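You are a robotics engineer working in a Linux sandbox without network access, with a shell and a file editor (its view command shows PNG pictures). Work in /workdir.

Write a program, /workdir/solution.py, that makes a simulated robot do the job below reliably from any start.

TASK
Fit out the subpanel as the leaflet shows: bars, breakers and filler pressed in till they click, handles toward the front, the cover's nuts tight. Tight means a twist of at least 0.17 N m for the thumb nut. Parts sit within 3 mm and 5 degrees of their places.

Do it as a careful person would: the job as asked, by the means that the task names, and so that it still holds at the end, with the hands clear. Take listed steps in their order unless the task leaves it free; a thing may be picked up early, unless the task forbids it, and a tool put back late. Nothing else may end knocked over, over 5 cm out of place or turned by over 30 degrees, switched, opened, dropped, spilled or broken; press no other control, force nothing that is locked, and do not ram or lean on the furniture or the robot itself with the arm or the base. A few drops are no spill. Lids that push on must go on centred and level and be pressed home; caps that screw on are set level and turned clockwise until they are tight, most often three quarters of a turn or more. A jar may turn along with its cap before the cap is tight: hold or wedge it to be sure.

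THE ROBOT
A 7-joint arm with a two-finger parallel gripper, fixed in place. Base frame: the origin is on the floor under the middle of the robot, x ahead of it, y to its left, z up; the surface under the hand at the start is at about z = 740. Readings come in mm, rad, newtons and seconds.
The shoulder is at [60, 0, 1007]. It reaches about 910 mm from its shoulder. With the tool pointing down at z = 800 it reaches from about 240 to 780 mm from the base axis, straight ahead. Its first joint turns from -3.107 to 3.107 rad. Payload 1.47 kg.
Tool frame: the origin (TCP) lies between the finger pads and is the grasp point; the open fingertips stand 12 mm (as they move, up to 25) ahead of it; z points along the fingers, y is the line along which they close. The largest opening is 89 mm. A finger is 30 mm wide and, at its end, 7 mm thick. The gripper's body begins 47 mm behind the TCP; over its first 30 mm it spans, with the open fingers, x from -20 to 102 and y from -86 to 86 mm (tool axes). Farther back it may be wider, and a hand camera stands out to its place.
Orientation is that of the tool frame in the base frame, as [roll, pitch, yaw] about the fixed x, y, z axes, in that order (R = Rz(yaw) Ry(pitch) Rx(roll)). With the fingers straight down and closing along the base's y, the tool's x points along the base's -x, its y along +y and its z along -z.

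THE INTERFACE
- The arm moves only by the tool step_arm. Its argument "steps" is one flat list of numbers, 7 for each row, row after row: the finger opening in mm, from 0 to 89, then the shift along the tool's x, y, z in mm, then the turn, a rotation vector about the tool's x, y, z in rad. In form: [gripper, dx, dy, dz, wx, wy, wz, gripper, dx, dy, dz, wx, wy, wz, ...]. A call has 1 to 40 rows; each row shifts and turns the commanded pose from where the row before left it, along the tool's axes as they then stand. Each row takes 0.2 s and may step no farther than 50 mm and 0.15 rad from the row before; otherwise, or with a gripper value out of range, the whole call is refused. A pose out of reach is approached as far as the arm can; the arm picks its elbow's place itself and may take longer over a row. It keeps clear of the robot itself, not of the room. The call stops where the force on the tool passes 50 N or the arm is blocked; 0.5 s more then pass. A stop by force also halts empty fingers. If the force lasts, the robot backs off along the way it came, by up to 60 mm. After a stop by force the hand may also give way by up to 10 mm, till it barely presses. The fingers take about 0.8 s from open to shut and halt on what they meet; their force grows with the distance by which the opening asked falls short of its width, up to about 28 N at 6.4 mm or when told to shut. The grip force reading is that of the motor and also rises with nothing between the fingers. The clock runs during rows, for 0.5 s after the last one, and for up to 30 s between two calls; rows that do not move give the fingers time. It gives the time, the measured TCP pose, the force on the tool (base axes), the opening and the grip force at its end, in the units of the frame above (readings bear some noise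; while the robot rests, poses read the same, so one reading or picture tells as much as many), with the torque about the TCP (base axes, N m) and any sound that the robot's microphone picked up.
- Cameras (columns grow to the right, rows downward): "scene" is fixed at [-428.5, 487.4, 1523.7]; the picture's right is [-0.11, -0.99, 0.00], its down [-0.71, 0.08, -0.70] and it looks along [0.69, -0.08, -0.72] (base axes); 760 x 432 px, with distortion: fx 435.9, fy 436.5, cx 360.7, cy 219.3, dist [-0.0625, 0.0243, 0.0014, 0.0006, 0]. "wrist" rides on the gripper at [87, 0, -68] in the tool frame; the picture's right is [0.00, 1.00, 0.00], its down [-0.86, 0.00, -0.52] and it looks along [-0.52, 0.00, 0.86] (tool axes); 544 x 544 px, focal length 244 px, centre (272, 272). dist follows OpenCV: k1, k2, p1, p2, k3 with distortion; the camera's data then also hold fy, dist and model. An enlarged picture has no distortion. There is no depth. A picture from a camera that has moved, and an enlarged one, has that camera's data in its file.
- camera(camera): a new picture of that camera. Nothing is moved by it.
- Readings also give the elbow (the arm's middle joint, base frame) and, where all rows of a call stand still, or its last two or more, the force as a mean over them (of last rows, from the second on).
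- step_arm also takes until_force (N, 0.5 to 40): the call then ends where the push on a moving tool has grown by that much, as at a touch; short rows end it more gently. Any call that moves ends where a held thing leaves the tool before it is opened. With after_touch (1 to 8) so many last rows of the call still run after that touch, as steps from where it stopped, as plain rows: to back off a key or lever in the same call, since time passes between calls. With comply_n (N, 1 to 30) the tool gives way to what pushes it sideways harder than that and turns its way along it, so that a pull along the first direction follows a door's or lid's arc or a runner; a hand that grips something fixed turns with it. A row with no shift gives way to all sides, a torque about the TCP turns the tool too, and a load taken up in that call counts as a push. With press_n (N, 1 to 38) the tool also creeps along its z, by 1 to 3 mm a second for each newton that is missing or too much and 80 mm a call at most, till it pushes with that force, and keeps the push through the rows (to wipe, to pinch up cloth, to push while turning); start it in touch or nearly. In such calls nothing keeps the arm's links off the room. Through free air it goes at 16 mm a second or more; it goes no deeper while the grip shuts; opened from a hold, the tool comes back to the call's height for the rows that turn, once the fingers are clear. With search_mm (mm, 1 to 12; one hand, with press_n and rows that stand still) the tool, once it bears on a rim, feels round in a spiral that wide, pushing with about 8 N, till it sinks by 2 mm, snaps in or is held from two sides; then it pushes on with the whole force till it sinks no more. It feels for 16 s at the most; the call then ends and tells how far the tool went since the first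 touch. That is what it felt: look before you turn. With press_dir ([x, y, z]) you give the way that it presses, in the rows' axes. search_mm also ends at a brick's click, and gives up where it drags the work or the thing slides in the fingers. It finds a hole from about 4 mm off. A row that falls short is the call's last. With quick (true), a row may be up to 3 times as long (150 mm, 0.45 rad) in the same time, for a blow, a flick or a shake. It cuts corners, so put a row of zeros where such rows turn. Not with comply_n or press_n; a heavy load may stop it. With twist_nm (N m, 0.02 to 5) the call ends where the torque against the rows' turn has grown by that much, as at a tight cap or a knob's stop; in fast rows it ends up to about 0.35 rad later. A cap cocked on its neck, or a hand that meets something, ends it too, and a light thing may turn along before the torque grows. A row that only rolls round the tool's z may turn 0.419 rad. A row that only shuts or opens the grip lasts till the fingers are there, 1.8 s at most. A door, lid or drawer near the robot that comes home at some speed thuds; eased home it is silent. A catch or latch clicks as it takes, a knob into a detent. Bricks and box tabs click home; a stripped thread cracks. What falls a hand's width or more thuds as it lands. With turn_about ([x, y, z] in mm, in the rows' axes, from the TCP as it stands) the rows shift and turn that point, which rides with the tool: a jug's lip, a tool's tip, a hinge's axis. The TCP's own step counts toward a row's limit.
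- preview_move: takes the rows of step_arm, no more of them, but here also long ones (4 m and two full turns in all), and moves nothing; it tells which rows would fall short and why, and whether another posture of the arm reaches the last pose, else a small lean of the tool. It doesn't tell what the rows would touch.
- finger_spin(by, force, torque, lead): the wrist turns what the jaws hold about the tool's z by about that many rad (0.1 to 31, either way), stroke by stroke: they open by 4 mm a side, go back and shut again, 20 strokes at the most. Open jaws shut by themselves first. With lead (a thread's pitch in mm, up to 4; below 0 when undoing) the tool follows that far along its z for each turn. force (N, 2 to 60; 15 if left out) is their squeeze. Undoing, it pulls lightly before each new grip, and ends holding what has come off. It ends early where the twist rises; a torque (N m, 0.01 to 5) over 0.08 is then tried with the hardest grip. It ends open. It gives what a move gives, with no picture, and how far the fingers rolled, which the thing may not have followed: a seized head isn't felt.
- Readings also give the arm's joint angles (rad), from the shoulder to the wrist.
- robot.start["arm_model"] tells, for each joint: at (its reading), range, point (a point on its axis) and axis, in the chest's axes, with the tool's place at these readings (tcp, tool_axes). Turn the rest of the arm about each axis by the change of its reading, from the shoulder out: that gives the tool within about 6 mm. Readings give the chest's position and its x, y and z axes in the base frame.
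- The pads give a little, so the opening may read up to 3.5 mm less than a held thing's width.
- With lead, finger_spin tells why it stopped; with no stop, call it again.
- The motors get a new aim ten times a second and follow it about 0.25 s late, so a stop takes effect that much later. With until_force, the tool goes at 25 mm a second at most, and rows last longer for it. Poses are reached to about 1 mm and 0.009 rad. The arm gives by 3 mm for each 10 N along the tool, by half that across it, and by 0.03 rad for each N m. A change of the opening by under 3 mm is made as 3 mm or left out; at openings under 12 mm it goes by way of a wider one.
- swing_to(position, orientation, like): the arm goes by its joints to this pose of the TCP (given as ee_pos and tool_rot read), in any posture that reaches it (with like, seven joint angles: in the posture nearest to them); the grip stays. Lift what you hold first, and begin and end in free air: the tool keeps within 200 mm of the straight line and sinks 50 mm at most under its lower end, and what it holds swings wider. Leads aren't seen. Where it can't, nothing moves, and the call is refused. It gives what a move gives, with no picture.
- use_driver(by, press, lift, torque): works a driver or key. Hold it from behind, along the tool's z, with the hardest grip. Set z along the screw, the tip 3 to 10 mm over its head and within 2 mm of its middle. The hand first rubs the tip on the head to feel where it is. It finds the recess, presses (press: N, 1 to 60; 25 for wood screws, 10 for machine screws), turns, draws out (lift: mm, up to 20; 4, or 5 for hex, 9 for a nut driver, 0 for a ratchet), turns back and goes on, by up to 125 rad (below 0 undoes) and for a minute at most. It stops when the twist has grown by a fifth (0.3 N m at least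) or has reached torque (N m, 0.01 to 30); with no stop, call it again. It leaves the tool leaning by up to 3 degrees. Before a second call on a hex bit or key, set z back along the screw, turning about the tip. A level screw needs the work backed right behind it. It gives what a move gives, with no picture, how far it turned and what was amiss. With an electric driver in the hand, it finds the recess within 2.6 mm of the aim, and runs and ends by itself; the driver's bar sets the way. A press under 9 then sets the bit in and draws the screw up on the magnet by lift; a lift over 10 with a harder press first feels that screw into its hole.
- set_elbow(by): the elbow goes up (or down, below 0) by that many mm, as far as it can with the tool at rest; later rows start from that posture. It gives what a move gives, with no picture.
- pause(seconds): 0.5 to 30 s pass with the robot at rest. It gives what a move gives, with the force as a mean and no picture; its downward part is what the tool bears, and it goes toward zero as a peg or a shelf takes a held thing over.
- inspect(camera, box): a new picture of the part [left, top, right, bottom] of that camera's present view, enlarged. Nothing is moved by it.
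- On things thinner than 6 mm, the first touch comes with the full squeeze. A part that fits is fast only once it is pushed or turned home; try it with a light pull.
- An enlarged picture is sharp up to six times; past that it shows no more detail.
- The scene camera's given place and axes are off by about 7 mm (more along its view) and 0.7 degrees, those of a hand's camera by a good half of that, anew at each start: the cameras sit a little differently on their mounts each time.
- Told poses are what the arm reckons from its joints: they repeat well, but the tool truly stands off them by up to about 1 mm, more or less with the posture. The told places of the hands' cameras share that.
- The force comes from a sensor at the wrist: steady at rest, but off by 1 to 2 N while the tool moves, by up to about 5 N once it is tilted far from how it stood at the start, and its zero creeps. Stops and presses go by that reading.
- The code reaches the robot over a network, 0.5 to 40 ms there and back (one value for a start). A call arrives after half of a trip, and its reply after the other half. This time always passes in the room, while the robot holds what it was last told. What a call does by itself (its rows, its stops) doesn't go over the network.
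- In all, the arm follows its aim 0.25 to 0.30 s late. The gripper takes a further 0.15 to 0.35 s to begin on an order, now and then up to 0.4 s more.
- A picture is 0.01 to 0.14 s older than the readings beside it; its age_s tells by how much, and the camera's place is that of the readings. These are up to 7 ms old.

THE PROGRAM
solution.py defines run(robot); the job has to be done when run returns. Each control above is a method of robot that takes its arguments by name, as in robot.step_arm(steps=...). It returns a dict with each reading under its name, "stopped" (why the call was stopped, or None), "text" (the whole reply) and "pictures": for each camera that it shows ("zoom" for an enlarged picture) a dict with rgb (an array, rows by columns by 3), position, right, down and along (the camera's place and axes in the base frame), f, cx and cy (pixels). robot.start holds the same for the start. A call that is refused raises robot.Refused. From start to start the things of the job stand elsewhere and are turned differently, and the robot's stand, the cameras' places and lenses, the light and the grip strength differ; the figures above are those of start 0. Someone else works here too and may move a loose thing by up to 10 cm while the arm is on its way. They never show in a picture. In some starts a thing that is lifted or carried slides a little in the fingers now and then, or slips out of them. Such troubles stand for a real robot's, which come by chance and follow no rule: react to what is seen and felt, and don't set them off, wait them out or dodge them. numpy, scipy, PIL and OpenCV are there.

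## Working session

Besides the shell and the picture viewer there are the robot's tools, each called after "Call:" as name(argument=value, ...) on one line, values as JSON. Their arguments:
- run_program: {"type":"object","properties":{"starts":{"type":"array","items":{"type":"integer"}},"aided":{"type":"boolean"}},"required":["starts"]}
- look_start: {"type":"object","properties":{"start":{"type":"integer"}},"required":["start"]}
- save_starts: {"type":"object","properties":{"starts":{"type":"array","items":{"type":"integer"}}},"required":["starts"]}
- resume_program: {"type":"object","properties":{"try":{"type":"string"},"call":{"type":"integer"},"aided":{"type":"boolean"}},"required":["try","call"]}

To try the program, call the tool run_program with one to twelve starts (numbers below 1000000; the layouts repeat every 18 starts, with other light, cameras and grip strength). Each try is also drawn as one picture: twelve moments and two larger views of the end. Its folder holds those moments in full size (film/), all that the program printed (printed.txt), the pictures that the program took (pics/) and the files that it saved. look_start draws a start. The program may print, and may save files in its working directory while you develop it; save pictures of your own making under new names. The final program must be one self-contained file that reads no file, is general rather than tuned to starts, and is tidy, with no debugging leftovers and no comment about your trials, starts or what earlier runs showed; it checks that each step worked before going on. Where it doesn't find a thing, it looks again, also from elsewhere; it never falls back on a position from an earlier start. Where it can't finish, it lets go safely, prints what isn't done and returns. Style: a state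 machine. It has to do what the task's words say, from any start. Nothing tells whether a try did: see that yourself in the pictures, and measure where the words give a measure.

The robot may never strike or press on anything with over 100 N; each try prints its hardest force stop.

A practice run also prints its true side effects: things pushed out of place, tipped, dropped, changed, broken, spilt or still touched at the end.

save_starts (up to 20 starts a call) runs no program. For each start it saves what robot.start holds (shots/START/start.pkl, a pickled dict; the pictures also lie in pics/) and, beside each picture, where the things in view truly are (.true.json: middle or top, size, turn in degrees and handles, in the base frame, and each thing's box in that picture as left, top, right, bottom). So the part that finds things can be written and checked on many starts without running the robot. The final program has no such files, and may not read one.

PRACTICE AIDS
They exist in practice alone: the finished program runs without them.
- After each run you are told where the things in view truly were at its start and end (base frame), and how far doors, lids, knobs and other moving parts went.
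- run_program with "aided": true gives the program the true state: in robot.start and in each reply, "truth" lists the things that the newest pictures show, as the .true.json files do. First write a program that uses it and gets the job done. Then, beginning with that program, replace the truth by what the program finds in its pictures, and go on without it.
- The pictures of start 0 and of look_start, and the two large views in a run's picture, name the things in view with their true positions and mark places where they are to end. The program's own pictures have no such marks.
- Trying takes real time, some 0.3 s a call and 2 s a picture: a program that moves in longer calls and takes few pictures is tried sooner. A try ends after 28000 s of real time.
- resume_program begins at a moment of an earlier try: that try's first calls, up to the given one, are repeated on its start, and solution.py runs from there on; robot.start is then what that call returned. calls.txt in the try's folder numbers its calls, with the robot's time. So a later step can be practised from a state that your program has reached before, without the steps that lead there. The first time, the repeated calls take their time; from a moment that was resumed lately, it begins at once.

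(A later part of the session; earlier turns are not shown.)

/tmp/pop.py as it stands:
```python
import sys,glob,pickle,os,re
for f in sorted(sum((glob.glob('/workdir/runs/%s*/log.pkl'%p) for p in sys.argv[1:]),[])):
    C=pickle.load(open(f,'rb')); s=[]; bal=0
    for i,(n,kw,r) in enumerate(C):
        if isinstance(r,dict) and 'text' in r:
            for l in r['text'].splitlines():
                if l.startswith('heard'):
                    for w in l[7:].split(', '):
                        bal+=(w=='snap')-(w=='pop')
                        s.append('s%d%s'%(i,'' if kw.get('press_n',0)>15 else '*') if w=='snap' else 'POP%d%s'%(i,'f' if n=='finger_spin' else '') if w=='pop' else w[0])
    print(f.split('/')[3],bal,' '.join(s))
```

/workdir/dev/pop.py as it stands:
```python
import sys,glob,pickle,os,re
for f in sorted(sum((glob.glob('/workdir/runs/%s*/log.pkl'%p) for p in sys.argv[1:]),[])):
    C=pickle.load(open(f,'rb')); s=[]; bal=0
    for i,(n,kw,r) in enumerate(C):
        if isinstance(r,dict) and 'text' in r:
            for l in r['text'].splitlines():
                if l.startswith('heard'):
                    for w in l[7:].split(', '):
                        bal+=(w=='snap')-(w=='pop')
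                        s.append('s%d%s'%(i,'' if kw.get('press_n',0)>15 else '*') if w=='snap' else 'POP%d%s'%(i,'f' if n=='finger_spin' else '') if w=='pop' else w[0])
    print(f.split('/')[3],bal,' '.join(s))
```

```bash
cd /workdir; cat src/h_job.py
```

```text
# ---------------------------------------------------------------- the job

SURVEY_POINTS = ((-330, 0), (-130, -160), (120, -160), (330, -160), (500, -110),
                 (480, 80), (330, 30), (190, 70), (-100, 90))
MOST_SETBACKS, MOST_MOVES, MOST_STROKES = 12, 24, 14
STROKE = 4.4        # by which the wrist turns a nut in one grip
TIGHT_NM = 0.28


class Job:
    """The state machine. Each state does one step, checks it, and returns the next state."""

    def __init__(self, robot):
        self.arm = Arm(robot)
        self.room = Room(self.arm.kinematics)
        self.random = np.random.default_rng(0)
        self.todo = list(TASKS)
        self.panel = self.planner = self.bench = self.thing = self.move = None
        self.held = None                            # the pose of the thing in the fingers, in the tool's frame
        self.box_stands, self.box_before = [], []   # where the box is watched from, and how it last looked
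        self.clipped = []                           # the fitted parts that have clicked home
        self.trouble_spot = self.arm.tool[:3, 3]
        self.setbacks = self.moves = self.second_tries = 0

    def run(self):
        state = self.find_box
        while state:
            try:
                state = state()
            except Setback as setback:
                print(f'Setback in {state.__name__}: {setback}')
                self.setbacks += 1
                state = self.recover if self.setbacks <= MOST_SETBACKS else self.give_up

    @property
    def task(self):
        return self.todo[0]

    @property
    def how(self):
        return HANDLING[self.task.kind]

    # ---- moving and looking

    def burden(self):
        """The opening, the load and the solids that a swing has to allow for."""
        if self.arm.width is None:
            return self.arm.opening, None, self.room.solids()
        return self.arm.opening, (self.move.thing.shape, self.held), self.room.solids(self.move.thing)

    def travel(self, T, joints=None):
        """Swings through free air to T."""
        arm, kinematics = self.arm, self.arm.kinematics
        joints = kinematics.solve(T) if joints is None else joints
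        if joints is None:
            raise NoWay('a pose is out of reach')
        for via in self.room.route(arm.joints, joints, *self.burden()):
            arm.swing(kinematics.chain(via)[0], via)
        arm.swing(T, joints)

    def rise(self, height=LIFT):
        self.arm.settle(above(self.arm.tool, height), within=5)

    def view(self, target, distance, sight=-EZ, points=None):
        """A list with a picture of the target; an empty one if the camera can't get there."""
        for T, joints in itertools.islice(self.room.viewpoints(target, distance, sight), 0, 15, 3):
            try:
                self.travel(T, joints)
            except NoWay:
                continue
            return [self.arm.look(points)]
        return []

    def box_frame(self):
        return apply(self.panel, block(both(150), both(104), (15, RIM_Z)).corners)

    def box_views(self):
        """Pictures of the box from four sides; from the same places each time."""
        self.arm.jaws(OPEN)
        views = []
        for T, joints in self.box_stands:
            self.travel(T, joints)
            views.append(self.arm.look(self.box_frame()))
        return views

    def examine(self, kinds, centre, solids):
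        """Looks at a place on the bench from four sides, and seeks one of some kinds there."""
        size = max(SHAPES[kind].radius for kind in kinds)
        frame = centre + rectangle(both(size + 60), both(size + 60), 0)
        views = [view for i in range(4) for view in self.view(
            centre, 200 + size, unit(0.5 * self.panel[:3, :3] @ level(i * np.pi / 2) - EZ), frame)]
        clues = [Clue(view, [] if 'panel cover' in kinds else solids) for view in views]
        return seek(kinds, clues, centre, 20 + size / 2, self.room.floor, solids, self.random)

    def missing(self):
        """The kinds of which fewer are known than are still needed."""
        return list(Counter(task.kind for task in self.todo) - Counter(thing.kind for thing in self.room.loose))

    def in_box(self, thing):
        return (np.abs(apply(inverse(self.panel), thing.middle)[:2]) < BOX.high[:2]).all()

    def off_seat(self, thing):
        """The thing's pose as seen from its seat, in the nearest of the turns that make no difference."""
        poses = [inverse(self.panel @ flat(*self.task.seat, yaw * DEG)) @ thing.pose for yaw in self.how.yaws]
        return max(poses, key=lambda T: T[0, 0])

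    # ---- states: getting to know the bench

    def find_box(self):
        arm = self.arm
        arm.jaws(OPEN)
        foot = arm.kinematics.shoulder * (1, 1, 0) + EZ * BENCH_Z
        ahead = heading(arm.tool[:3, 3] - foot) / 2
        for swivel in (0, 0.7, -0.7, 1.4, -1.4):
            for view in self.view(foot + level(ahead + swivel + 0.1 * self.setbacks) * 480, 510):
                rough, score = spot_box(view)
                if score > 0.6:
                    self.panel = rough
                    return self.calibrate
        raise Setback('the box is not in sight')

    def calibrate(self):
        """Measures the box, and with it how the camera sits on the hand."""
        arm, room = self.arm, self.room
        room.fixed, room.boards = [(BOX, self.panel)], [(board_shape(1100), self.panel @ shift(-550, 135))]
        views = self.view(self.panel[:3, 3], 340, points=self.box_frame())
        rough = fit_resting(BOX, self.panel, views, reach=14, lift=10)[0]
        for target, distance, side, lean in (
                ((0, 0, 30), 300, 0, 0), ((0, 0, 30), 320, -45, 0), ((0, 0, 0), 260, 0, -CAMERA_PITCH),
                ((170, -30, 0), 350, 90, -CAMERA_PITCH), ((-170, -30, 0), 350, 90, -CAMERA_PITCH),
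                ((0, 0, 0), 260, 180, -CAMERA_PITCH), ((0, 0, 30), 300, 180, 0), ((0, 0, 30), 320, -135, 0)):
            T = aiming(apply(rough, target), distance, rough[:3, :3] @ level(side * DEG), lean)
            joints = room.posture(T, OPEN, room.solids())
            if joints is not None:
                self.travel(T, joints)
                views.append(arm.look(self.box_frame()))
        panel, mount, misfit = calibrate(rough, views)
        print('calibrated', xyt(panel), mount[:3, 3], misfit, len(views))  #dbg
        if misfit > 1.5:
            raise Setback('the views of the box do not agree')
        self.panel, arm.mount = panel, mount
        room.fixed, room.floor = [(BOX, panel)], panel[2, 3]
        self.box_stands = [stand for i in range(4) for stand in itertools.islice(room.viewpoints(
            apply(panel, EZ * 40), 300, unit(0.45 * panel[:3, :3] @ level(i * np.pi / 2) - EZ)), 1)]
        self.box_before = self.box_views()
        self.planner = Planner(room, panel, self.random)
        _dump('ref', (panel, mount))  #dbg
        return self.survey

    def survey(self):
        """Finds the parts that are still to be fitted. A repeated survey looks from other places."""
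        room = self.room
        self.arm.jaws(OPEN)
        aside = level(2.4 * self.setbacks) * 35 * bool(self.setbacks)
        views = [view for x, y in SURVEY_POINTS
                 for view in self.view(apply(self.panel, aside + (x, y, 0)), 400 - 30 * (self.setbacks % 3))]
        self.bench = BenchMap(self.panel, views)
        room.boards = self.bench.boards()
        room.loose = find_things(self.bench, [task.kind for task in self.todo], room.fixed + room.boards)
        room.stand = room.stand or [(STAND, moved(thing.pose, -EZ * COVER_STAND))
                                    for thing in room.loose if thing.kind == 'panel cover']
        print('survey', len(views), len(room.boards), len(room.loose), 'of', len(self.todo), self.missing())  #dbg
        return self.search

    def search(self):
        """Seeks a missing part by what has changed in the box, then wherever the bench shows something odd."""
        room, kinds = self.room, self.missing()
        self.planner.clearings = self.bench.clearings(room.solids())
        if not kinds:
            return self.choose
        loose = [thing.solid for thing in room.loose]
        clues = [Clue(view, loose, before) for view, before in zip(self.box_views(), self.box_before)]
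        score, thing = seek(kinds, clues, self.panel[:3, 3], 180, room.floor, room.fixed + loose, self.random)
        places = sorted(self.bench.oddities(room.solids()), key=lambda p: np.linalg.norm(p - self.trouble_spot))
        if score < SURE: print('  oddities', [apply(inverse(self.panel), p)[:2].round() for p in places])  #dbg
        for place in [*places[:2], self.trouble_spot, *places[2:4]]:
            if score < SURE:
                found = self.examine(kinds, np.r_[place[:2], room.floor + 20], room.solids())
                score, thing = max((score, thing), found, key=lambda option: option[0])
        if score < LIKELY:
            return self.choose
        room.loose.append(thing)
        return self.search

    def choose(self):
        """Picks the thing to go on with; one that has fallen into the box comes first."""
        if self.loose_clips() > 0:
            return self.reseat
        if not self.todo:
            return self.finish
        things = [thing for thing in self.room.loose if thing.kind == self.task.kind or self.in_box(thing)]
        if not things:
            raise Setback(f'no {self.task.kind} is in sight')
        self.thing = min(things, key=lambda thing: (
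            not self.in_box(thing), not thing.upright, np.linalg.norm(thing.middle - self.arm.kinematics.shoulder)))
        return self.study

    def study(self):
        """Makes sure of what the chosen thing is, how it lies and what stands round it."""
        thing, room = self.thing, self.room
        self.arm.jaws(OPEN)
        if self.in_box(thing):
            return self.plan
        others = room.solids(thing)
        across = level(heading(thing.pose[:3, 1 if abs(thing.pose[2, 2]) > 0.7 else 2]))
        distance = 200 + thing.shape.radius
        views = [view for s in both(1) for view in self.view(thing.middle, distance, unit(0.6 * s * across - EZ))]
        found, fit = identify(thing, family(thing.kind), views, others)
        print('study', found.kind, found.pose[2, :3], found.middle - thing.middle, round(fit.support, 2), [round(float(likeness(Thing(k, t.pose), views, others)), 2) for k in family(thing.kind) for t in twins(found)])  #dbg
        score, closer = self.examine([thing.kind], thing.middle, others) if fit.support < 0.42 else (0, None)
        if score > SURE:
            found = closer
        elif not confirmed(found, fit, views, others):
            raise Setback(f'the {thing.kind} is not where it was')
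        thing.kind, thing.pose = found.kind, found.pose
        for other in room.loose:
            if other is not thing and np.linalg.norm(other.middle - thing.middle) < 180:
                if has_gone(other, views, room.solids(other)):
                    raise Setback(f'the {other.kind} is not where it was')
        return self.plan if thing.kind == self.task.kind else self.choose

    def plan(self):
        thing, task = self.thing, self.task
        self.moves += 1
        if self.moves > MOST_MOVES:
            raise Setback(f'the {thing.kind} has been moved too often')
        seat = self.panel @ shift(*task.seat)
        x, y, z = apply(inverse(seat), thing.middle) - thing.shape.middle
        if thing.kind == task.kind == 'thumb nut' and np.hypot(x, y) < 4:   # on its stud, it can only be upright
            thing.pose = seat @ shift(z=max(z - 1, 0))
        off = self.off_seat(thing)
        seated = (thing.kind == task.kind and np.hypot(*off[:2, 3]) < 2.5 and off[2, 3] < self.how.bears + 3.5
                  and off[2, 2] > np.cos(2.5 / thing.shape.radius) and off[0, 0] > 0.95)
        self.move = None
        if seated and self.second_tries < 3:
            self.second_tries += 1
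            if self.how.press:
                self.move = Move(thing, np.eye(4), 0, 0, thing.pose @ inverse(off))
                return self.push
            self.move = self.planner.fitting(thing, task, self.room.solids(thing))
        if self.move:
            self.move.in_place = True
        else:
            self.move = self.planner.plan(thing, task)
        if not self.move:
            raise Setback(f'there is no way to take the {thing.kind}')
        m = self.move; print('plan', m.thing.kind, 'final' if m.rest is None else (apply(inverse(self.panel), m.rest[:3, 3]).round(), m.rest[2, :3]), 'from', apply(inverse(self.panel), m.thing.middle), 'lean', [round(np.degrees(np.arcsin(-(T @ m.hold)[2, 0]))) for T in (m.thing.pose, m.goal)], round(m.width), round(m.opening), m.in_place)  #dbg
        return self.approach

    # ---- states: moving a thing

    def approach(self):
        """Goes above the thing and takes a last look at it."""
        arm, move, thing = self.arm, self.move, self.move.thing
        others = self.room.solids(thing)
        self.travel(above(move.hand, LIFT), self.room.posture(move.hand, move.opening, [], LIFT))
        views = [arm.look(surroundings(thing))]
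        T, fit = fit_resting(*thing.solid, views, near(thing.middle, others, 130), 3.0)
        print('  hover', apply(T, thing.shape.middle) - thing.middle, round(fit.support, 2), round(fit.seen), arm.joints)  #dbg
        if any(move.skew):
            return self.take
        if confirmed(Thing(thing.kind, T), fit, views, others):
            thing.pose = moved(thing.pose, apply(T - thing.pose, thing.shape.middle)) if 'nut' in thing.kind else T
        elif thing.rests_at(self.room.floor):
            raise Setback(f'the {thing.kind} is not where it was')
        return self.take

    def take(self):
        arm, move, thing = self.arm, self.move, self.move.thing
        hand = move.hand
        self.planner.failures.append(hand)
        arm.jaws(move.opening)
        arm.settle(above(hand, LIFT), within=1)
        if arm.sink(above(hand, 12), 8, 6):
            raise Setback(f'the hand met something on its way to the {thing.kind}')
        arm.settle(above(hand, 12), within=0.5)
        arm.sink(hand, 3, 6)
        if arm.off(hand) > 3:
            raise Setback(f'the hand met something at the {thing.kind}')
        arm.grasp(move.width)
        self.planner.failures.pop()
        error = inverse(arm.tool) @ hand
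        print('  take', error[:3, 3], rotation_vector(error) * 1e3, arm.opening, arm.force, arm.joints)  #dbg
        self.held = twist(np.r_[error[:3, 3] * (1, 0, 1), rotation_vector(error) * EY]) @ inverse(move.hold)
        return self.fasten if move.in_place else self.lift

    def lift(self):
        """Lifts the thing a little and, while it is still low, takes it away from the edge of the bench."""
        arm, move = self.arm, self.move
        start = arm.tool
        if arm.sink(moved(start, EZ * 22), 6, 15):
            self.planner.failures.append(start)
            arm.jaws(move.opening)
            raise Setback(f'the {move.thing.kind} did not come up')
        change = self.planner.inland_shift(arm.joints, move.thing.middle, *self.burden())
        if change is not None:
            print('  inland', change)  #dbg
            arm.settle(moved(arm.tool, change), within=5)
        return self.carry

    def carry(self):
        """Carries the thing above its goal, no higher than need be."""
        arm, move, kinematics = self.arm, self.move, self.arm.kinematics
        ends = arm.tool, move.goal @ inverse(self.held)
        postures = arm.joints, kinematics.solve(move.goal @ move.hold, leeway=LEEWAY)
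        ways = []
        for height in (28, 40, 55, 70, 84, 96, 106, 120):
            rises = [self.room.floor + height - lowest(move.thing.shape, T @ self.held) for T in ends]
            tops = [moved(T, EZ * rise) for T, rise in zip(ends, np.maximum(rises, (0, 25)))]
            stops = [kinematics.solve(T, near, LEEWAY) for T, near in zip(tops, postures)]
            if all(stop is not None for stop in stops):
                stops = kinematics.straight(*stops) or stops
                ways.append((tops, stops))
                if self.room.clear(stops, 10, *self.burden()):
                    break
        if not ways:
            raise NoWay(f'there is no way to carry the {move.thing.kind}')
        tops, stops = ways[-1]
        print('  carry', height, len(stops), np.round(stops[-1] - stops[0], 1))  #dbg
        arm.settle(tops[0], within=5)
        for joints in stops[1:-1]:
            self.travel(kinematics.chain(joints)[0], joints)
        self.travel(tops[1], stops[-1])
        return self.lower if move.rest is None else self.set_down

    def set_down(self):
        arm, move = self.arm, self.move
        hand = move.goal @ inverse(self.held)
        if not arm.sink(moved(hand, EZ * 12), 8, 5):
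            arm.sink(moved(hand, -EZ * 8), 1.5, 2.5)
        print('  set down', arm.tool[2, 3] - hand[2, 3], arm.force, arm.joints)  #dbg
        bore = abs(arm.tool[2, 3] - hand[2, 3]) < 12
        arm.jaws(move.opening)
        arm.stay(3)
        move.thing.pose = move.rest
        arm.line(above(arm.tool, 10), 4)
        self.rise(LIFT - 10)
        if not bore:
            raise Setback(f'the {move.thing.kind} met something as it was set down')
        return self.survey if self.in_box(move.thing) else self.study

    # ---- states: fitting a part

    def height(self):
        """How far the held part is above its seat."""
        return (self.arm.tool @ self.held - self.move.goal)[2, 3]

    def lower(self):
        """Lowers the part in line with its seat till it bears. It gives way to a neighbour that it touches."""
        arm, task, goal, shape = self.arm, self.task, self.move.goal, self.thing.shape
        slide = fit_slide(shape, self.held, arm.look(surroundings(Thing(task.kind, arm.tool @ self.held))))
        print('  slide', round(slide, 1))  #dbg
        if slide > 2.2:
            self.held = moved(self.held, -arm.tool[2, :3] * (slide - 0.7))
        hand, foot = goal @ inverse(self.held), self.held[:3, 3]
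        arm.settle(moved(hand, EZ * self.height()), foot, 2)
        idle = arm.force
        for height in (64, 40, 18) if 'breaker' in task.kind else (18,):
            if height > self.height():
                continue
            if arm.sink(moved(hand, EZ * height), 8, 5):
                break
            f0 = arm.force - idle  #dbg
            if arm.ease(hand, foot, idle):
                hand = moved(hand, (apply(arm.tool, foot) - goal[:3, 3]) * (1, 1, 0))
            print('  line', (inverse(self.move.goal) @ arm.tool @ self.held)[:3, 3], self.panel[:3, :3].T @ f0, self.panel[:3, :3].T @ (arm.force - idle))  #dbg
        else:
            arm.sink(moved(hand, -EZ * 4), 2)
        print('  bears', (inverse(self.move.goal) @ arm.tool @ self.held)[:3, 3], arm.force, arm.clicks)  #dbg
        bears = NOSE_Z - self.how.tips[2] if task.hemmed_in else self.how.bears
        if self.height() > bears + 2.5:
            arm.press(10, 2, search_mm=4)
            print('  search', (inverse(self.move.goal) @ arm.tool @ self.held)[:3, 3], arm.force, arm.clicks, arm.pops, arm.stopped[18:70])  #dbg
        if self.height() > bears + 2.5:
            raise Setback(f'the {task.name} does not go in')
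        return self.push if task.hemmed_in else self.fasten

    def fasten(self):
        return {'panel cover': self.rest_cover, 'thumb nut': self.screw}.get(self.task.kind, self.click)

    def loose_clips(self):
        """How many of the fitted parts that click home have been heard to come loose again."""
        return len(self.clipped) + self.arm.pops - self.arm.clicks

    def press_home(self):
        """Presses ever harder till there is a click, and eases off. Tells whether it clicked."""
        arm, clicks = self.arm, self.arm.clicks
        for force in (22, 29, 37):
            arm.press(force)
            print('  press', force, arm.clicks, arm.pops, apply(inverse(self.panel), arm.tool[:3, 3]), arm.force, arm.opening)  #dbg
            if arm.clicks > clicks or self.loose_clips() < 0:
                break
        arm.press(1.5, 5)
        return arm.clicks > clicks or self.loose_clips() < 0

    def press_top(self, thing):
        """Presses a part home with the fingertips, if they can get at it. Tells whether it clicked."""
        arm, press = self.arm, HANDLING[thing.kind].press
        hands = [thing.pose @ pinch(press.tips, s * level(press.side * DEG), press.opening) for s in both(1)]
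        hands = [T for T in hands if self.room.posture(above(T, 15), press.opening, self.room.fixed, LIFT) is not None]
        if not hands:
            return False
        hand = max(hands, key=lambda T: T[:3, 0] @ arm.kinematics.outward(thing.middle))
        arm.jaws(press.opening)
        self.travel(above(hand, LIFT))
        if not arm.sink(above(hand, 16), 8, 5):
            arm.settle(above(hand, 16), within=0.5)
            arm.sink(above(hand, -4), 2)
        print('  push bears', arm.tool[2, 3] - hand[2, 3])  #dbg
        clicked = arm.tool[2, 3] - hand[2, 3] < 7 and self.press_home()
        self.rise()
        return clicked

    def click(self):
        return self.let_go if self.press_home() else self.push

    def push(self):
        """Lets go of a part that sits in its place, and presses on its top."""
        if self.arm.width:
            self.release()
        if not self.press_top(Thing(self.task.kind, self.move.goal)):
            raise Setback(f'the {self.task.name} did not click')
        return self.check

    def rest_cover(self):
        self.arm.press(3)
        print('  cover', self.height(), self.arm.force)  #dbg
        if self.height() > 3:
            raise Setback('the cover does not lie on the box')
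        return self.let_go

    def screw(self):
        """Runs the nut down its stud, stroke by stroke, till it is tight. The fingers stay above the breakers."""
        arm, width = self.arm, self.how.width
        tips = apply(self.panel, (*self.task.seat[:2], SEAT_Z + NOSE_Z + 1.3))
        arm.roll(-STROKE / 2 - arm.joints[6])
        for _ in range(MOST_STROKES):
            idle = arm.moment[2]
            arm.roll(STROKE, 0.15, THREAD_PITCH, twist_nm=0.1)
            print('  stroke', apply(inverse(self.move.goal), arm.tool[:3, 3]), arm.force, arm.moment[2] - idle, arm.opening, arm.joints[6], arm.stopped and arm.stopped[:60])  #dbg
            if arm.stopped and arm.moment[2] - idle < TIGHT_NM:
                arm.roll(0.6, 0.02, twist_nm=TIGHT_NM + 0.03 - max(arm.moment[2] - idle, 0))
                print('  tighten', arm.moment[2] - idle, arm.joints[6], arm.stopped and arm.stopped[:60])  #dbg
            if arm.moment[2] - idle > TIGHT_NM - 0.04:
                return self.let_go
            arm.jaws(width + 7)
            arm.roll(-STROKE / 2 - arm.joints[6])
            arm.settle(pinch(tips, level(heading(arm.tool[:3, 0])), width), within=0.7)
            arm.grasp(width)
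        self.release()
        raise Setback(f'the {self.task.name} did not come tight')

    def release(self):
        self.arm.jaws(self.how.release)
        self.arm.line(above(self.arm.tool, 15), 5)
        self.rise(LIFT - 15)

    def let_go(self):
        self.release()
        return self.check

    def check(self):
        """Looks whether the part sits in its place, and ticks it off."""
        room, thing = self.room, self.thing
        thing.pose = self.move.goal
        views = self.box_views()
        T, fit = fit_resting(*thing.solid, views, room.solids(thing), 4.0, 3.0)
        miss = apply(T, thing.shape.middle) - thing.middle
        print('  check', miss, round(fit.support, 2), round(fit.seen))  #dbg
        if fit.support < 0.25 or np.hypot(*miss[:2]) > 3 or miss[2] > 3.5:
            raise Setback(f'the {self.task.name} does not sit in its place')
        room.loose.remove(thing)
        room.fixed.append(thing.solid)
        self.clipped += [thing] * bool(self.how.press)
        self.box_before = views
        print(f'Done: {self.todo.pop(0).name}')
        self.setbacks = self.moves = self.second_tries = 0
        return self.choose

    def reseat(self):
        """A fitted part was heard to come loose: presses on them, those nearest the latest work first."""
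        latest = self.thing.middle
        for thing in sorted(self.clipped, key=lambda thing: (thing is self.thing, np.linalg.norm(thing.middle - latest))):
            if self.loose_clips() > 0:
                print('  reseat', thing.kind, self.loose_clips())  #dbg
                self.press_top(thing)
        if self.loose_clips() > 0:
            print('A part was heard to come loose, but none clicked when pressed again.')
            self.arm.pops -= self.loose_clips()
        return self.choose

    # ---- states: when things go wrong, and the end

    def back_off(self):
        """Takes the hand up out of the work. It lets go of a thing that is stuck, or that it holds badly."""
        arm = self.arm
        self.trouble_spot = arm.tool[:3, 3]
        arm.stay(2)
        if arm.width and arm.sink(moved(arm.tool, EZ * 20), 5, 15):
            arm.width = None
        if not arm.width and arm.grip == 0 and arm.opening > 2:
            arm.jaws(arm.opening + 8)
        height = self.room.floor + 200 - arm.tool[2, 3]
        if not arm.width and height > 0:
            arm.sink(above(arm.tool, height), 8, 12)

    def recover(self):
        """Puts a held thing back where it was taken; with empty fingers, looks over the bench anew."""
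        self.back_off()
        if self.arm.width:
            T = self.move.hand @ inverse(self.move.hold)
            self.move = replace(self.move, goal=T, rest=T)
            return self.carry
        return self.survey if self.planner else self.find_box

    def give_up(self):
        try:
            self.recover()
            if self.arm.width:
                self.carry()
                self.set_down()
        except Setback as setback:
            print(f'Setback in letting go: {setback}')
        print('Not done: ' + ', '.join(task.name for task in self.todo))

    def finish(self):
        print('The subpanel is fitted out.')


def run(robot):
    Job(robot).run()
```

```bash
cd /workdir; cat src/d_arm.py
```

```text
# ---------------------------------------------------------------- the arm

class Setback(Exception):
    """A step didn't work out."""


class NoWay(Setback):
    """A move was not made, because it can't be."""


LEEWAY = 0.08       # by which a joint may pass the range that plans keep to


class Kinematics:
    """The arm's joints, in postures with the elbow about upright."""

    LOW = np.array([-2.3, -1.0, -1.0, 0.65, -2.2, -0.8, -2.93])
    HIGH = np.array([2.3, 1.6, 1.0, 3.0, 2.2, 2.6, 2.93])

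    def __init__(self, start):
        model = start['arm_model']
        chest = pose(start['chest position'], np.transpose(start['chest axes']))
        self.at = np.array(model['at'])
        self.points = apply(chest, model['point'])
        self.axes = np.array([unit(chest[:3, :3] @ axis) for axis in model['axis']])
        self.tool = chest @ pose(model['tcp'], Rotation.from_matrix(np.transpose(model['tool_axes'])).as_matrix())
        self.shoulder = self.points[0]

    def chain(self, joints):
        """The tool's pose, and a point and the axis of each joint."""
        R, t, points, axes = np.eye(3), np.zeros(3), [], []
        for point, axis, angle in zip(self.points, self.axes, joints - self.at):
            points.append(R @ point + t)
            axes.append(R @ axis)
            R = R @ cv2.Rodrigues(axis * angle)[0]
            t = points[-1] - R @ point
        return pose(t, R) @ self.tool, np.array(points), np.array(axes)

    def solve(self, T, near=None, leeway=0.0):
        """The joints for a pose, well within their ranges, or None. With leeway they may come closer to the ends."""
        if near is None:
            joints = np.array([heading(T[:3, 3] - 200 * T[:3, 2] - self.shoulder), 0.2, 0, 1.7, 0, 1.2, 0])
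            joints[6] = heading(self.chain(joints)[0][:3, :3].T @ T[:3, 0])
        else:
            joints = np.array(near, float)
        for step in range(30):
            now, points, axes = self.chain(joints)
            error = np.r_[(T - now)[:3, 3] / 300, cv2.Rodrigues(T[:3, :3] @ now[:3, :3].T)[0].ravel()]
            if near is None and step == 5:
                joints[6] = (joints[6] + np.pi) % (2 * np.pi) - np.pi
            if np.abs(error).max() < 1e-3 and step > 5:
                return joints if ((joints > self.LOW - leeway) & (joints < self.HIGH + leeway)).all() else None
            excess = joints[6] - np.clip(joints[6], -2.8, 2.8)
            wish = -np.array([0, 0, joints[2], 0, joints[4], 0, excess]) * (step < 12)
            ease = np.array([1, 1, 0.05, 1, 0.5, 1, 0.005 if excess and step >= 5 else 1])
            J = np.vstack([np.cross(axes, now[:3, 3] - points).T / 300, axes.T])
            change = wish + ease * (J.T @ np.linalg.solve(J * ease @ J.T + 1e-5 * np.eye(6), error - J @ wish))
            joints += change * min(1, 0.6 / (np.abs(change).max() + 1e-9))
        return None

    def reach_spare(self, T):
        """About how much farther out than T the arm reaches."""
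        shoulder = apply(inverse(T), self.shoulder)
        return 638 - np.hypot(np.hypot(*shoulder[:2]) - 76, shoulder[2] + 247)

    def balls(self, joints):
        """The tool's pose, and the centres and radii of balls that hold the forearm and wrist."""
        T, points, axes = self.chain(joints)
        forearm = np.linspace(points[3], points[5], 6)[:5]
        wrist = points[5] + np.outer(both(22), axes[5])
        housing = apply(T, np.outer((-165, -215, -260), EZ))
        return T, np.vstack([forearm, wrist, housing]), np.repeat((75, 56, 47), (5, 2, 3))

    @staticmethod
    def between(start, goal, step):
        """The postures on the way between two others, so close that no part of the arm goes much over a step."""
        return np.linspace(start, goal, int(np.abs(goal - start) @ (800, 700, 400, 550, 300, 350, 240) / step) + 3)[1:-1]

    def straight(self, start, goal):
        """Postures from one to another, so many that a tool that tilts keeps to the line between them; or None."""
        a, b = self.chain(start)[0], self.chain(goal)[0]
        way = np.linspace(start, goal, 9)
        tilt = np.linalg.norm(np.diff([self.chain(joints)[0][:3, 2] for joints in way], axis=0), axis=1).sum()
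        shares = np.linspace(0, 1, 2 + int(tilt / 0.45))[1:-1]
        vias = [self.solve(pose(a[:3, 3] + share * (b - a)[:3, 3], self.chain(joints)[0][:3, :3]), joints, LEEWAY)
                for share, joints in zip(shares, start + np.outer(shares, goal - start))]
        return None if any(via is None for via in vias) else [start, *vias, goal]

    @staticmethod
    def effort(start, goal):
        """How much the wrist has to turn between two postures, and how cramped it is in the second."""
        return (np.abs(goal - start) @ (0, 0, 0.5, 0, 0.3, 0, 0.4)
                + ramp(abs(goal[6]), 2.3, 2.9) + ramp(abs(goal[4]), 1.5, 2.2) + 2 * ramp(abs(goal[5]), 0.45, 0.1))

    def outward(self, point):
        return level(heading(point - self.shoulder))


class Arm:
    """The robot's controls, with its latest readings."""

    def __init__(self, robot):
        self.robot = robot
        self.kinematics = Kinematics(robot.start)
        self.mount = np.eye(4)
        self.grip = OPEN
        self.clicks = self.pops = 0     # how often a part was heard to click home, and to come loose
        self.width = None           # of the thing in the fingers
        self.note(robot.start)
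        self.lens = View(robot.start['pictures']['wrist'], self.tool, self.opening, self.mount)

    def note(self, reply):
        self.tool = pose(reply['ee_pos'], Rotation.from_euler('xyz', reply['tool_rot']).as_matrix())
        self.joints = np.array(reply['joint angles'])
        self.force, self.moment = np.array(reply['wrist_force']), np.array(reply['moment'])
        self.opening = reply['finger_gap']
        self.stopped = reply['stopped']
        heard = ' '.join(line for line in reply['text'].splitlines() if line.startswith('heard'))
        self.clicks += heard.count('snap') + heard.count('click')
        self.pops += heard.count('pop')

    def call(self, control, **arguments):
        try:
            self.note(getattr(self.robot, control)(**arguments))
        except self.robot.Refused as refusal:
            raise NoWay(f'{control} was refused: {refusal}') from None
        if self.width and (self.opening < self.width - 4.5 or 'left the tool' in str(self.stopped)):
            self.width = None
            raise Setback('the thing slipped out of the fingers')

    def rows(self, rows, **options):
        for first in range(0, len(rows), 40):
            steps = [float(v) for row in rows[first:first + 40] for v in (self.grip, *row)]
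            self.call('step_arm', steps=steps, **options)
            if self.stopped:
                break

    def stay(self, rows, **options):
        self.rows(np.zeros((rows, 6)), **options)

    def jaws(self, opening):
        self.grip, self.width = float(np.clip(opening, 0, OPEN)), None
        self.stay(1)

    def grasp(self, width):
        """Shuts the fingers on a thing of this width. From then on, losing it is a setback."""
        self.jaws(0)
        if not -4.5 < self.opening - width < 3:
            raise Setback('the fingers did not close on the thing as they should')
        self.width = width

    def line(self, T, step=40.0, **options):
        """Moves straight by the difference between T and where the tool stands."""
        change = inverse(self.tool) @ T
        travel, spin = change[:3, 3], rotation_vector(change)
        n = int(max(np.linalg.norm(travel) / step, np.linalg.norm(spin) / 0.12)) + 1
        self.rows([np.r_[turn(-spin * i / n)[:3, :3] @ travel, spin] / n for i in range(n)], **options)

    def off(self, T):
        """How far the tool is from T; a turn counts as the way it makes at 80 mm."""
        change = inverse(self.tool) @ T
        return max(np.linalg.norm(change[:3, 3]), 80 * np.linalg.norm(rotation_vector(change)))

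    def settle(self, T, point=(0, 0, 0), within=0.3):
        """Goes to T in free air and corrects till a point of the tool's frame is where it belongs."""
        if self.off(T) > within:
            self.line(T)
        for _ in range(4):
            error = apply(T, point) - apply(self.tool, point)
            if self.stopped or np.linalg.norm(error) < within:
                break
            self.line(moved(self.tool, error))
        if self.stopped or self.off(T) > 5:
            raise Setback(f'the hand did not get there ({self.stopped})')

    def ease(self, T, point, idle):
        """Like settle, but where the force differs sideways from its idle reading, the tool gives way instead.
        Tells whether it did."""
        touched = False
        for _ in range(4):
            push = (self.force - idle) * (1, 1, 0)
            touched |= np.linalg.norm(push) > 1.3
            error = 0.35 * push if touched else (apply(T, point) - apply(self.tool, point)) * (1, 1, 0)
            if np.linalg.norm(error) < 0.3:
                break
            self.line(moved(self.tool, error))
        return touched

    def roll(self, angle, step=0.4, lead=0.0, **options):
        """Turns about the tool's z, and goes along it by lead for each turn."""
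        n = int(abs(angle) / step) + 1
        self.rows([np.r_[EZ * lead / (2 * np.pi), EZ] * angle / n] * n, **options)

    def sink(self, T, step, force=4.0):
        """Goes down to T unless it touches something on the way; tells whether it did."""
        self.line(T, step, until_force=force)
        return bool(self.stopped)

    def press(self, force, rows=8, **options):
        """Pushes straight down."""
        self.stay(rows, press_n=force, press_dir=(-self.tool[2, :3]).tolist(), **options)

    def swing(self, T, joints):
        """Goes to T by the joints; where the robot refuses that, by rows along the same way."""
        try:
            self.call('swing_to', position=T[:3, 3].tolist(), like=joints.tolist(),
                      orientation=Rotation.from_matrix(T[:3, :3]).as_euler('xyz').tolist())
        except NoWay:
            print('  swing refused')  #dbg
            way = self.kinematics.between(self.joints, joints, 30)
            stops = [self.tool] + [self.kinematics.chain(posture)[0] for posture in way] + [T]
            changes = [inverse(a) @ b for a, b in zip(stops, stops[1:])]
            self.rows([np.r_[change[:3, 3], rotation_vector(change)] for change in changes])
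        if self.stopped:
            raise Setback(f'the arm was stopped ({self.stopped})')
        if self.off(T) > 8:
            raise NoWay('the arm fell short')

    def look(self, points=None):
        """A picture of the hand's camera, enlarged to take in the given points."""
        self.call('pause', seconds=0.5)
        if points is None:
            reply = self.robot.camera(camera='wrist')
        else:
            width = self.lens.size.min()
            pixels = np.clip(self.lens.pixels(apply(inverse(self.tool @ CAMERA @ self.mount), points)), 0, width)
            side = int(np.clip(np.ptp(pixels, axis=0).max(), width / 4, width))
            corner = np.clip((pixels.min(0) + pixels.max(0) - side) / 2, 0, width - side).astype(int)
            reply = self.robot.inspect(camera='wrist', box=np.r_[corner, corner + side].tolist())
        return View(next(iter(reply['pictures'].values())), self.tool, self.opening, self.mount)


def aiming(target, distance, side, lean=-CAMERA_PITCH):
    """The hand's pose in which its camera has the target in the middle of its picture."""
    T = leaning(side, lean)
    return moved(T, target - apply(T @ CAMERA, EZ * distance))
```

Call:
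resume_program(try="024_start27", call=785)

```text
start 27: the program ran to its end; ended at 3209 s after 1183 calls; force stops 1, the hardest at 50 N; side effects: none; picture: runs/025_start27/film.png
truly, at the start (base frame, mm): panel cover middle [617.0, 410.0, 769.0], turned 12.0 degrees; terminal bar middle [445.0, 208.0, 745.0], turned 45.0 degrees; terminal bar middle [472.0, 56.0, 745.0], turned -87.0 degrees; double breaker middle [729.0, -232.0, 774.0], turned -98.0 degrees; arc fault breaker middle [594.0, -55.0, 774.0], turned -88.0 degrees; single breaker middle [748.0, -140.0, 774.0], turned -92.0 degrees; ground fault breaker middle [579.0, -249.0, 774.0], turned -64.0 degrees; single breaker middle [610.0, -130.0, 774.0], turned -59.0 degrees; arc fault breaker middle [745.0, -49.0, 774.0], turned -106.0 degrees; filler plate middle [445.0, -176.0, 750.0], turned -14.0 degrees; thumb nut middle [464.0, -27.0, 747.0], turned -73.0 degrees; thumb nut middle [532.0, -177.0, 747.0], turned -155.0 degrees
truly, at the end (base frame, mm): panel cover middle [630.0, 150.0, 821.0], turned -90.0 degrees; double breaker middle [656.0, 226.0, 796.0], turned -90.0 degrees; arc fault breaker middle [656.0, 189.0, 796.0], turned -90.0 degrees; single breaker middle [656.0, 112.0, 796.0], turned -90.0 degrees; ground fault breaker middle [656.0, 138.0, 796.0], turned -90.0 degrees; single breaker middle [656.0, 163.0, 796.0], turned -90.0 degrees; arc fault breaker middle [656.0, 87.0, 796.0], turned -90.0 degrees; filler plate middle [445.0, -176.0, 750.0], turned -14.0 degrees; thumb nut middle [620.0, 273.0, 819.0], turned -62.0 degrees; thumb nut middle [532.0, -177.0, 747.0], turned -155.0 degrees; subpanel leaflet middle [921.0, 251.0, 873.0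], turned -93.0 degrees
Not done: left thumb nut, right thumb nut, filler in slot 8
cpu 111 calls 1184 pics 187
```

```bash
cd /workdir; cat runs/025_start27/dbg.txt | cut -c1-220 | head -120; python dev/pop.py 025
```

```text
[43] survey 9 2 3 of 3 []
[43]   reseat single breaker 1
[52]   push bears -0.11664290953490308
[53]   press 22 8 1 [-12.51  37.61 104.34] [-10.6  -2.6  21.6] 0.0
[54]   press 29 8 1 [-12.61  37.71 104.34] [-14.8  -3.7  28.9] 0.0
[55]   press 37 8 1 [-12.61  37.81 104.34] [-19.2  -4.9  36.3] 0.0
[57]   reseat ground fault breaker 1
[62]   push bears 0.06245530586829773
[63]   press 22 8 1 [ 12.69  19.3  105.54] [-7.1 -2.3 22.2] 17.6
[64]   press 29 8 1 [ 12.69  17.7  105.14] [-14.1  -3.5  28.3] 13.7
[65]   press 37 8 1 [ 12.69  17.8  105.14] [-17.5  -3.7  38. ] 14.0
[67]   reseat arc fault breaker 1
[72]   push bears -0.03754469413172501
[73]   press 22 8 1 [-38.61  18.72 105.24] [-6.2 -1.8 20.7] 16.4
[74]   press 29 8 1 [-38.61  18.92 105.24] [-8.9 -3.1 28.7] 16.7
[75]   press 37 8 1 [-38.61  18.22 105.24] [-16.3  -4.9  37.8] 14.4
[77]   reseat single breaker 1
[81]   push bears -0.31664290953483487
[82]   press 22 8 1 [ 38.29  36.88 104.14] [-12.1  -2.3  21.8] 0.0
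[83]   press 29 8 1 [ 38.29  36.88 104.14] [-16.5  -3.1  29.4] 0.0
[84]   press 37 8 1 [ 38.29  36.88 104.04] [-20.8  -3.8  37. ] 0.0
[86]   reseat arc fault breaker 1
[95]   push bears -0.03754469413172501
[96]   press 22 8 1 [ 64.09  18.57 105.14] [-6.4 -1.  21.1] 15.7
[97]   press 29 8 1 [ 63.99  19.07 105.24] [-8.2 -1.4 26.7] 16.7
[98]   press 37 8 1 [ 63.98  15.17 105.04] [-7.  -0.1  4.7] 7.2
[100]   reseat double breaker 1
[105]   push bears -0.11664290953490308
[106]   press 22 8 1 [-76.01  36.84 104.34] [-10.3  -3.5  22.2] 0.0
[107]   press 29 8 1 [-76.01  36.84 104.34] [-14.2  -5.   29.2] 0.0
[108]   press 37 8 1 [-76.01  36.84 104.34] [-18.2  -6.5  36.4] 0.0
[110]   reseat terminal bar 1
[110]   reseat terminal bar 1
[110] A part was heard to come loose, but none clicked when pressed again.
[117] study thumb nut [0. 0. 1.] [ 0.2  -0.16 -0.14] 0.74 [0.6]
[117] plan thumb nut final from [ 177.05 -165.22    6.73] lean [0, 0] 24 40 False
[120]   hover [0.08 0.06 0.06] 0.76 74 [-0.16 -0.07  0.1   2.42  0.01  0.79  0.09]
[125]   take [ 0.05  0.08 -0.12] [ 7.59 -3.    0.51] 24.8 [-0.3  0.   0.1] [-0.06  0.18 -0.01  2.49 -0.01  0.47  0.11]
[126]   inland [ 60.14 -12.98  -0.  ]
[127]   carry 106 2 [ 0.5  0.5  0.  -0.7  0.   0.2 -0.1]
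[131]   slide -0.5
[136]   line [ 0.28 -0.5  17.04] [0.2 0.1 0.1] [0.2 0.3 0. ]
[137]   bears [ 0.8  -0.3   5.64] [-0.1 -0.4  0.8] 8
[139]   stroke [ 1.59 -1.2  35.24] [ 1.7 -2.3 -2.2] 0.24 24.8 2.025 None
[144]   stroke [ 1.45 -1.23 33.64] [ 0.2 -2.7  0.2] 0.0 24.8 2.19 None
[148]   stroke [ 0.91 -0.57 33.64] [-0.2 -2.6  0.1] 0.03 24.5 2.192 None
[154]   stroke [ 1.29 -0.91 34.64] [-1.9 -4.5  1.5] 0.020000000000000004 24.8 2.213 None
[161]   stroke [ 1.33 -1.05 33.24] [ 0.1 -2.9  0.1] 0.010000000000000002 24.5 2.189 None
[167]   stroke [ 1.49 -1.37 33.14] [-1.5 -4.3  0.2] 0.02 24.8 2.203 None
[173]   stroke [ 0.6  -0.51 33.44] [-0.1 -3.3  0.2] 0.030000000000000002 24.8 2.194 None
[177]   stroke [ 0.99 -0.62 34.24] [-0.5 -3.2  0.5] 0.02 24.5 2.201 None
[181]   stroke [ 1.31  0.12 34.44] [ 0.4 -1.   0.4] -0.07 24.8 0.501 stopped in row 18: the torque grew by the amount asked; the 
[182]   tighten 0.18 1.047 None
[187]   stroke [ 1.47 -0.2  34.54] [ 2.  -0.5  0.5] -0.2 23.9 -1.927 stopped in row 2: the torque grew by the amount asked; the c
[188]   tighten -0.12000000000000001 -1.789 stopped in row 9: the torque grew by the amount asked; the c
[193]   stroke [ 0.87 -0.44 34.14] [-0.9 -1.   0.3] -0.1 24.8 -2.157 stopped in row 2: the torque grew by the amount asked; the c
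[194]   tighten -0.02 -2.147 stopped in row 3: the torque grew by the amount asked; the c
[199]   stroke [ 0.26 -0.89 33.94] [-0.1 -1.1  0.2] -0.15 24.5 -2.183 stopped in row 2: the torque grew by the amount asked; the c
[200]   tighten -0.16999999999999998 -2.169 stopped in row 3: the torque grew by the amount asked; the c
[205]   stroke [ 1.09  0.13 34.74] [ 0.  -0.4  0.3] -0.19 23.9 -2.182 stopped in row 2: the torque grew by the amount asked; the c
[206]   tighten 0.01 -2.147 stopped in row 4: the torque grew by the amount asked; the c
[210]   stroke [ 1.16 -0.14 35.04] [-0.1 -0.5  0.6] -0.22 23.9 -2.189 stopped in row 2: the torque grew by the amount asked; the c
[211]   tighten 0.0 -2.149 stopped in row 4: the torque grew by the amount asked; the c
[218] Setback in screw: the left thumb nut did not come tight
[247] survey 9 2 2 of 3 ['thumb nut']
[260]   seek ['thumb nut'] [(np.float64(0.46), array([620., 273., 819.]), array([ 0.02, -0.04,  1.  ])), (np.float64(0.36), array([620., 274., 823.]), array([-0.02,  0.06, -1.  ]))]
[261] plan thumb nut final from [-124.    -10.     79.15] lean [0, 0] 24 40 True
[264]   hover [ 0.14 -1.    0.05] 0.72 76 [ 0.48  0.56 -0.03  1.35  0.02  1.24  0.97]
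[272]   take [-0.    0.04 -0.02] [1.6  3.   3.15] 24.8 [ 0.4 -0.4  0.1] [ 0.47  0.64 -0.02  1.5   0.02  1.    0.96]
[274]   stroke [ 0.71 -0.71 30.54] [-0.6 -0.2  0.3] -0.13 23.9 0.398 stopped in row 19: the torque grew by the amount asked; the 
[275]   tighten -0.06 0.628 stopped in row 14: the torque grew by the amount asked; the 
[284]   stroke [ 1.52 -0.71 35.14] [ 0.3 -2.3  0.1] -0.24 24.8 -1.972 stopped in row 2: the torque grew by the amount asked; the c
[285]   tighten -0.11 -1.773 stopped in row 13: the torque grew by the amount asked; the 
[293]   stroke [-0.03 -1.03 35.04] [-1.1 -0.7  0.2] -0.06 24.5 -2.155 stopped in row 2: the torque grew by the amount asked; the c
[294]   tighten -0.11 -2.143 stopped in row 3: the torque grew by the amount asked; the c
[300]   stroke [ 0.28 -0.96 34.14] [-0.4 -0.7  0.1] -0.2 23.9 -2.183 stopped in row 2: the torque grew by the amount asked; the c
[301]   tighten -0.15 -2.162 stopped in row 3: the torque grew by the amount asked; the c
[306]   stroke [ 0.8  -0.66 33.94] [-0.3 -0.6  0.2] -0.21000000000000002 23.9 -2.183 stopped in row 2: the torque grew by the amount asked; the c
[307]   tighten -0.16 -2.161 stopped in row 3: the torque grew by the amount asked; the c
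[315]   stroke [-0.17 -0.99 35.54] [-0.7 -1.6  0.4] -0.21 23.9 -2.178 stopped in row 2: the torque grew by the amount asked; the c
[316]   tighten -0.13999999999999999 -2.143 stopped in row 4: the torque grew by the amount asked; the c
[321]   stroke [ 0.31 -0.83 34.54] [-1.  -1.7  0.2] -0.18 23.9 -2.176 stopped in row 2: the torque grew by the amount asked; the c
[322]   tighten -0.009999999999999995 -2.143 stopped in row 4: the torque grew by the amount asked; the c
[327]   stroke [ 0.88 -0.61 34.54] [-1.1 -2.1  0.8] -0.18000000000000002 23.9 -2.178 stopped in row 2: the torque grew by the amount asked; the c
[328]   tighten -0.009999999999999998 -2.142 stopped in row 4: the torque grew by the amount asked; the c
[336]   stroke [ 0.05 -0.98 34.44] [-0.6  0.   0.2] -0.17 24.5 -2.182 stopped in row 2: the torque grew by the amount asked; the c
[337]   tighten -0.05 -2.14 stopped in row 4: the torque grew by the amount asked; the c
[342]   stroke [ 0.81 -0.89 34.54] [-0.9 -1.8  0.5] -0.24 23.9 -2.168 stopped in row 2: the torque grew by the amount asked; the c
[343]   tighten -0.13999999999999999 -2.128 stopped in row 4: the torque grew by the amount asked; the c
[348]   stroke [ 0.36 -0.91 34.34] [-1.2 -1.9  0.4] -0.31 24.5 -2.168 stopped in row 2: the torque grew by the amount asked; the c
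[349]   tighten -0.060000000000000005 -2.121 stopped in row 5: the torque grew by the amount asked; the c
[356]   stroke [ 0.8  -0.66 34.64] [-1.  -1.7  0.4] -0.24 24.5 -2.173 stopped in row 2: the torque grew by the amount asked; the c
[357]   tighten -0.1 -2.129 stopped in row 4: the torque grew by the amount asked; the c
[363]   stroke [-0.32 -0.73 34.24] [-1.4 -1.   0.3] -0.2 23.9 -2.183 stopped in row 2: the torque grew by the amount asked; the c
[364]   tighten -0.039999999999999994 -2.147 stopped in row 4: the torque grew by the amount asked; the c
[368]   stroke [ 0.08 -0.62 34.34] [0.5 0.1 0.2] -0.31 23.9 -2.18 stopped in row 2: the torque grew by the amount asked; the c
[369]   tighten -0.28 -2.15 stopped in row 4: the torque grew by the amount asked; the c
[375] Setback in screw: the left thumb nut did not come tight
[404] survey 9 2 2 of 3 ['thumb nut']
[417]   seek ['thumb nut'] [(np.float64(0.49), array([620., 273., 819.]), array([ 0.02, -0.05,  1.  ])), (np.float64(0.35), array([620., 274., 823.]), array([-0.07,  0.02, -1.  ]))]
[418] plan thumb nut final from [-124.    -10.     79.15] lean [0, 0] 24 40 True
[421]   hover [ 0.49 -0.94  0.04] 0.73 76 [ 0.47  0.56 -0.02  1.35  0.01  1.24  0.98]
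[432]   take [-0.26 -0.12 -1.22] [ 3.59 -0.    0.15] 24.8 [0.4 0.3 0.2] [ 0.47  0.65 -0.02  1.5   0.01  1.    0.97]
[434]   stroke [ 1.3  -0.14 29.34] [-0.8  1.4  0.2] -0.05 23.9 0.318 stopped in row 19: the torque grew by the amount asked; the 
[435]   tighten -0.19999999999999998 0.634 stopped in row 20: the torque grew by the amount asked; the 
[442]   stroke [ 1.   -1.01 34.34] [-0.3 -2.3  0.3] -0.11 24.8 -1.965 stopped in row 2: the torque grew by the amount asked; the c
[443]   tighten -0.11 -1.758 stopped in row 14: the torque grew by the amount asked; the 
[449]   stroke [-0.08 -0.94 34.54] [-1.6 -1.8  0.3] 0.05 24.5 -2.169 stopped in row 2: the torque grew by the amount asked; the c
[450]   tighten -0.06 -2.162 stopped in row 2: the torque grew by the amount asked; the c
[455]   stroke [ 0.67 -0.85 34.44] [-1.3 -1.2  0.2] -0.19999999999999998 23.9 -2.183 stopped in row 2: the torque grew by the amount asked; the c
[456]   tighten -0.19 -2.152 stopped in row 4: the torque grew by the amount asked; the c
[461]   stroke [ 0.62 -0.76 34.54] [-0.7 -1.6  0.3] -0.22 23.9 -2.18 stopped in row 2: the torque grew by the amount asked; the c
[462]   tighten 0.03 -2.149 stopped in row 4: the torque grew by the amount asked; the c
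[467]   stroke [ 0.08 -0.62 34.44] [-2.3 -1.6  0. ] -0.22 24.5 -2.166 stopped in row 2: the torque grew by the amount asked; the c
[468]   tighten 0.01 -2.126 stopped in row 4: the torque grew by the amount asked; the c
[473]   stroke [ 0.09 -0.84 34.84] [-0.4 -0.9  0.1] -0.17 24.5 -2.166 stopped in row 2: the torque grew by the amount asked; the c
[474]   tighten 0.019999999999999997 -2.129 stopped in row 4: the torque grew by the amount asked; the c
[479]   stroke [ 0.83 -0.53 34.14] [-1.  -1.8  0.2] -0.16 24.5 -2.182 stopped in row 2: the torque grew by the amount asked; the c
[480]   tighten -0.07 -2.142 stopped in row 4: the torque grew by the amount asked; the c
[485]   stroke [ 0.49 -0.73 34.44] [-0.5 -0.5  0.1] -0.28 24.5 -2.175 stopped in row 2: the torque grew by the amount asked; the c
025_start27 0 
```

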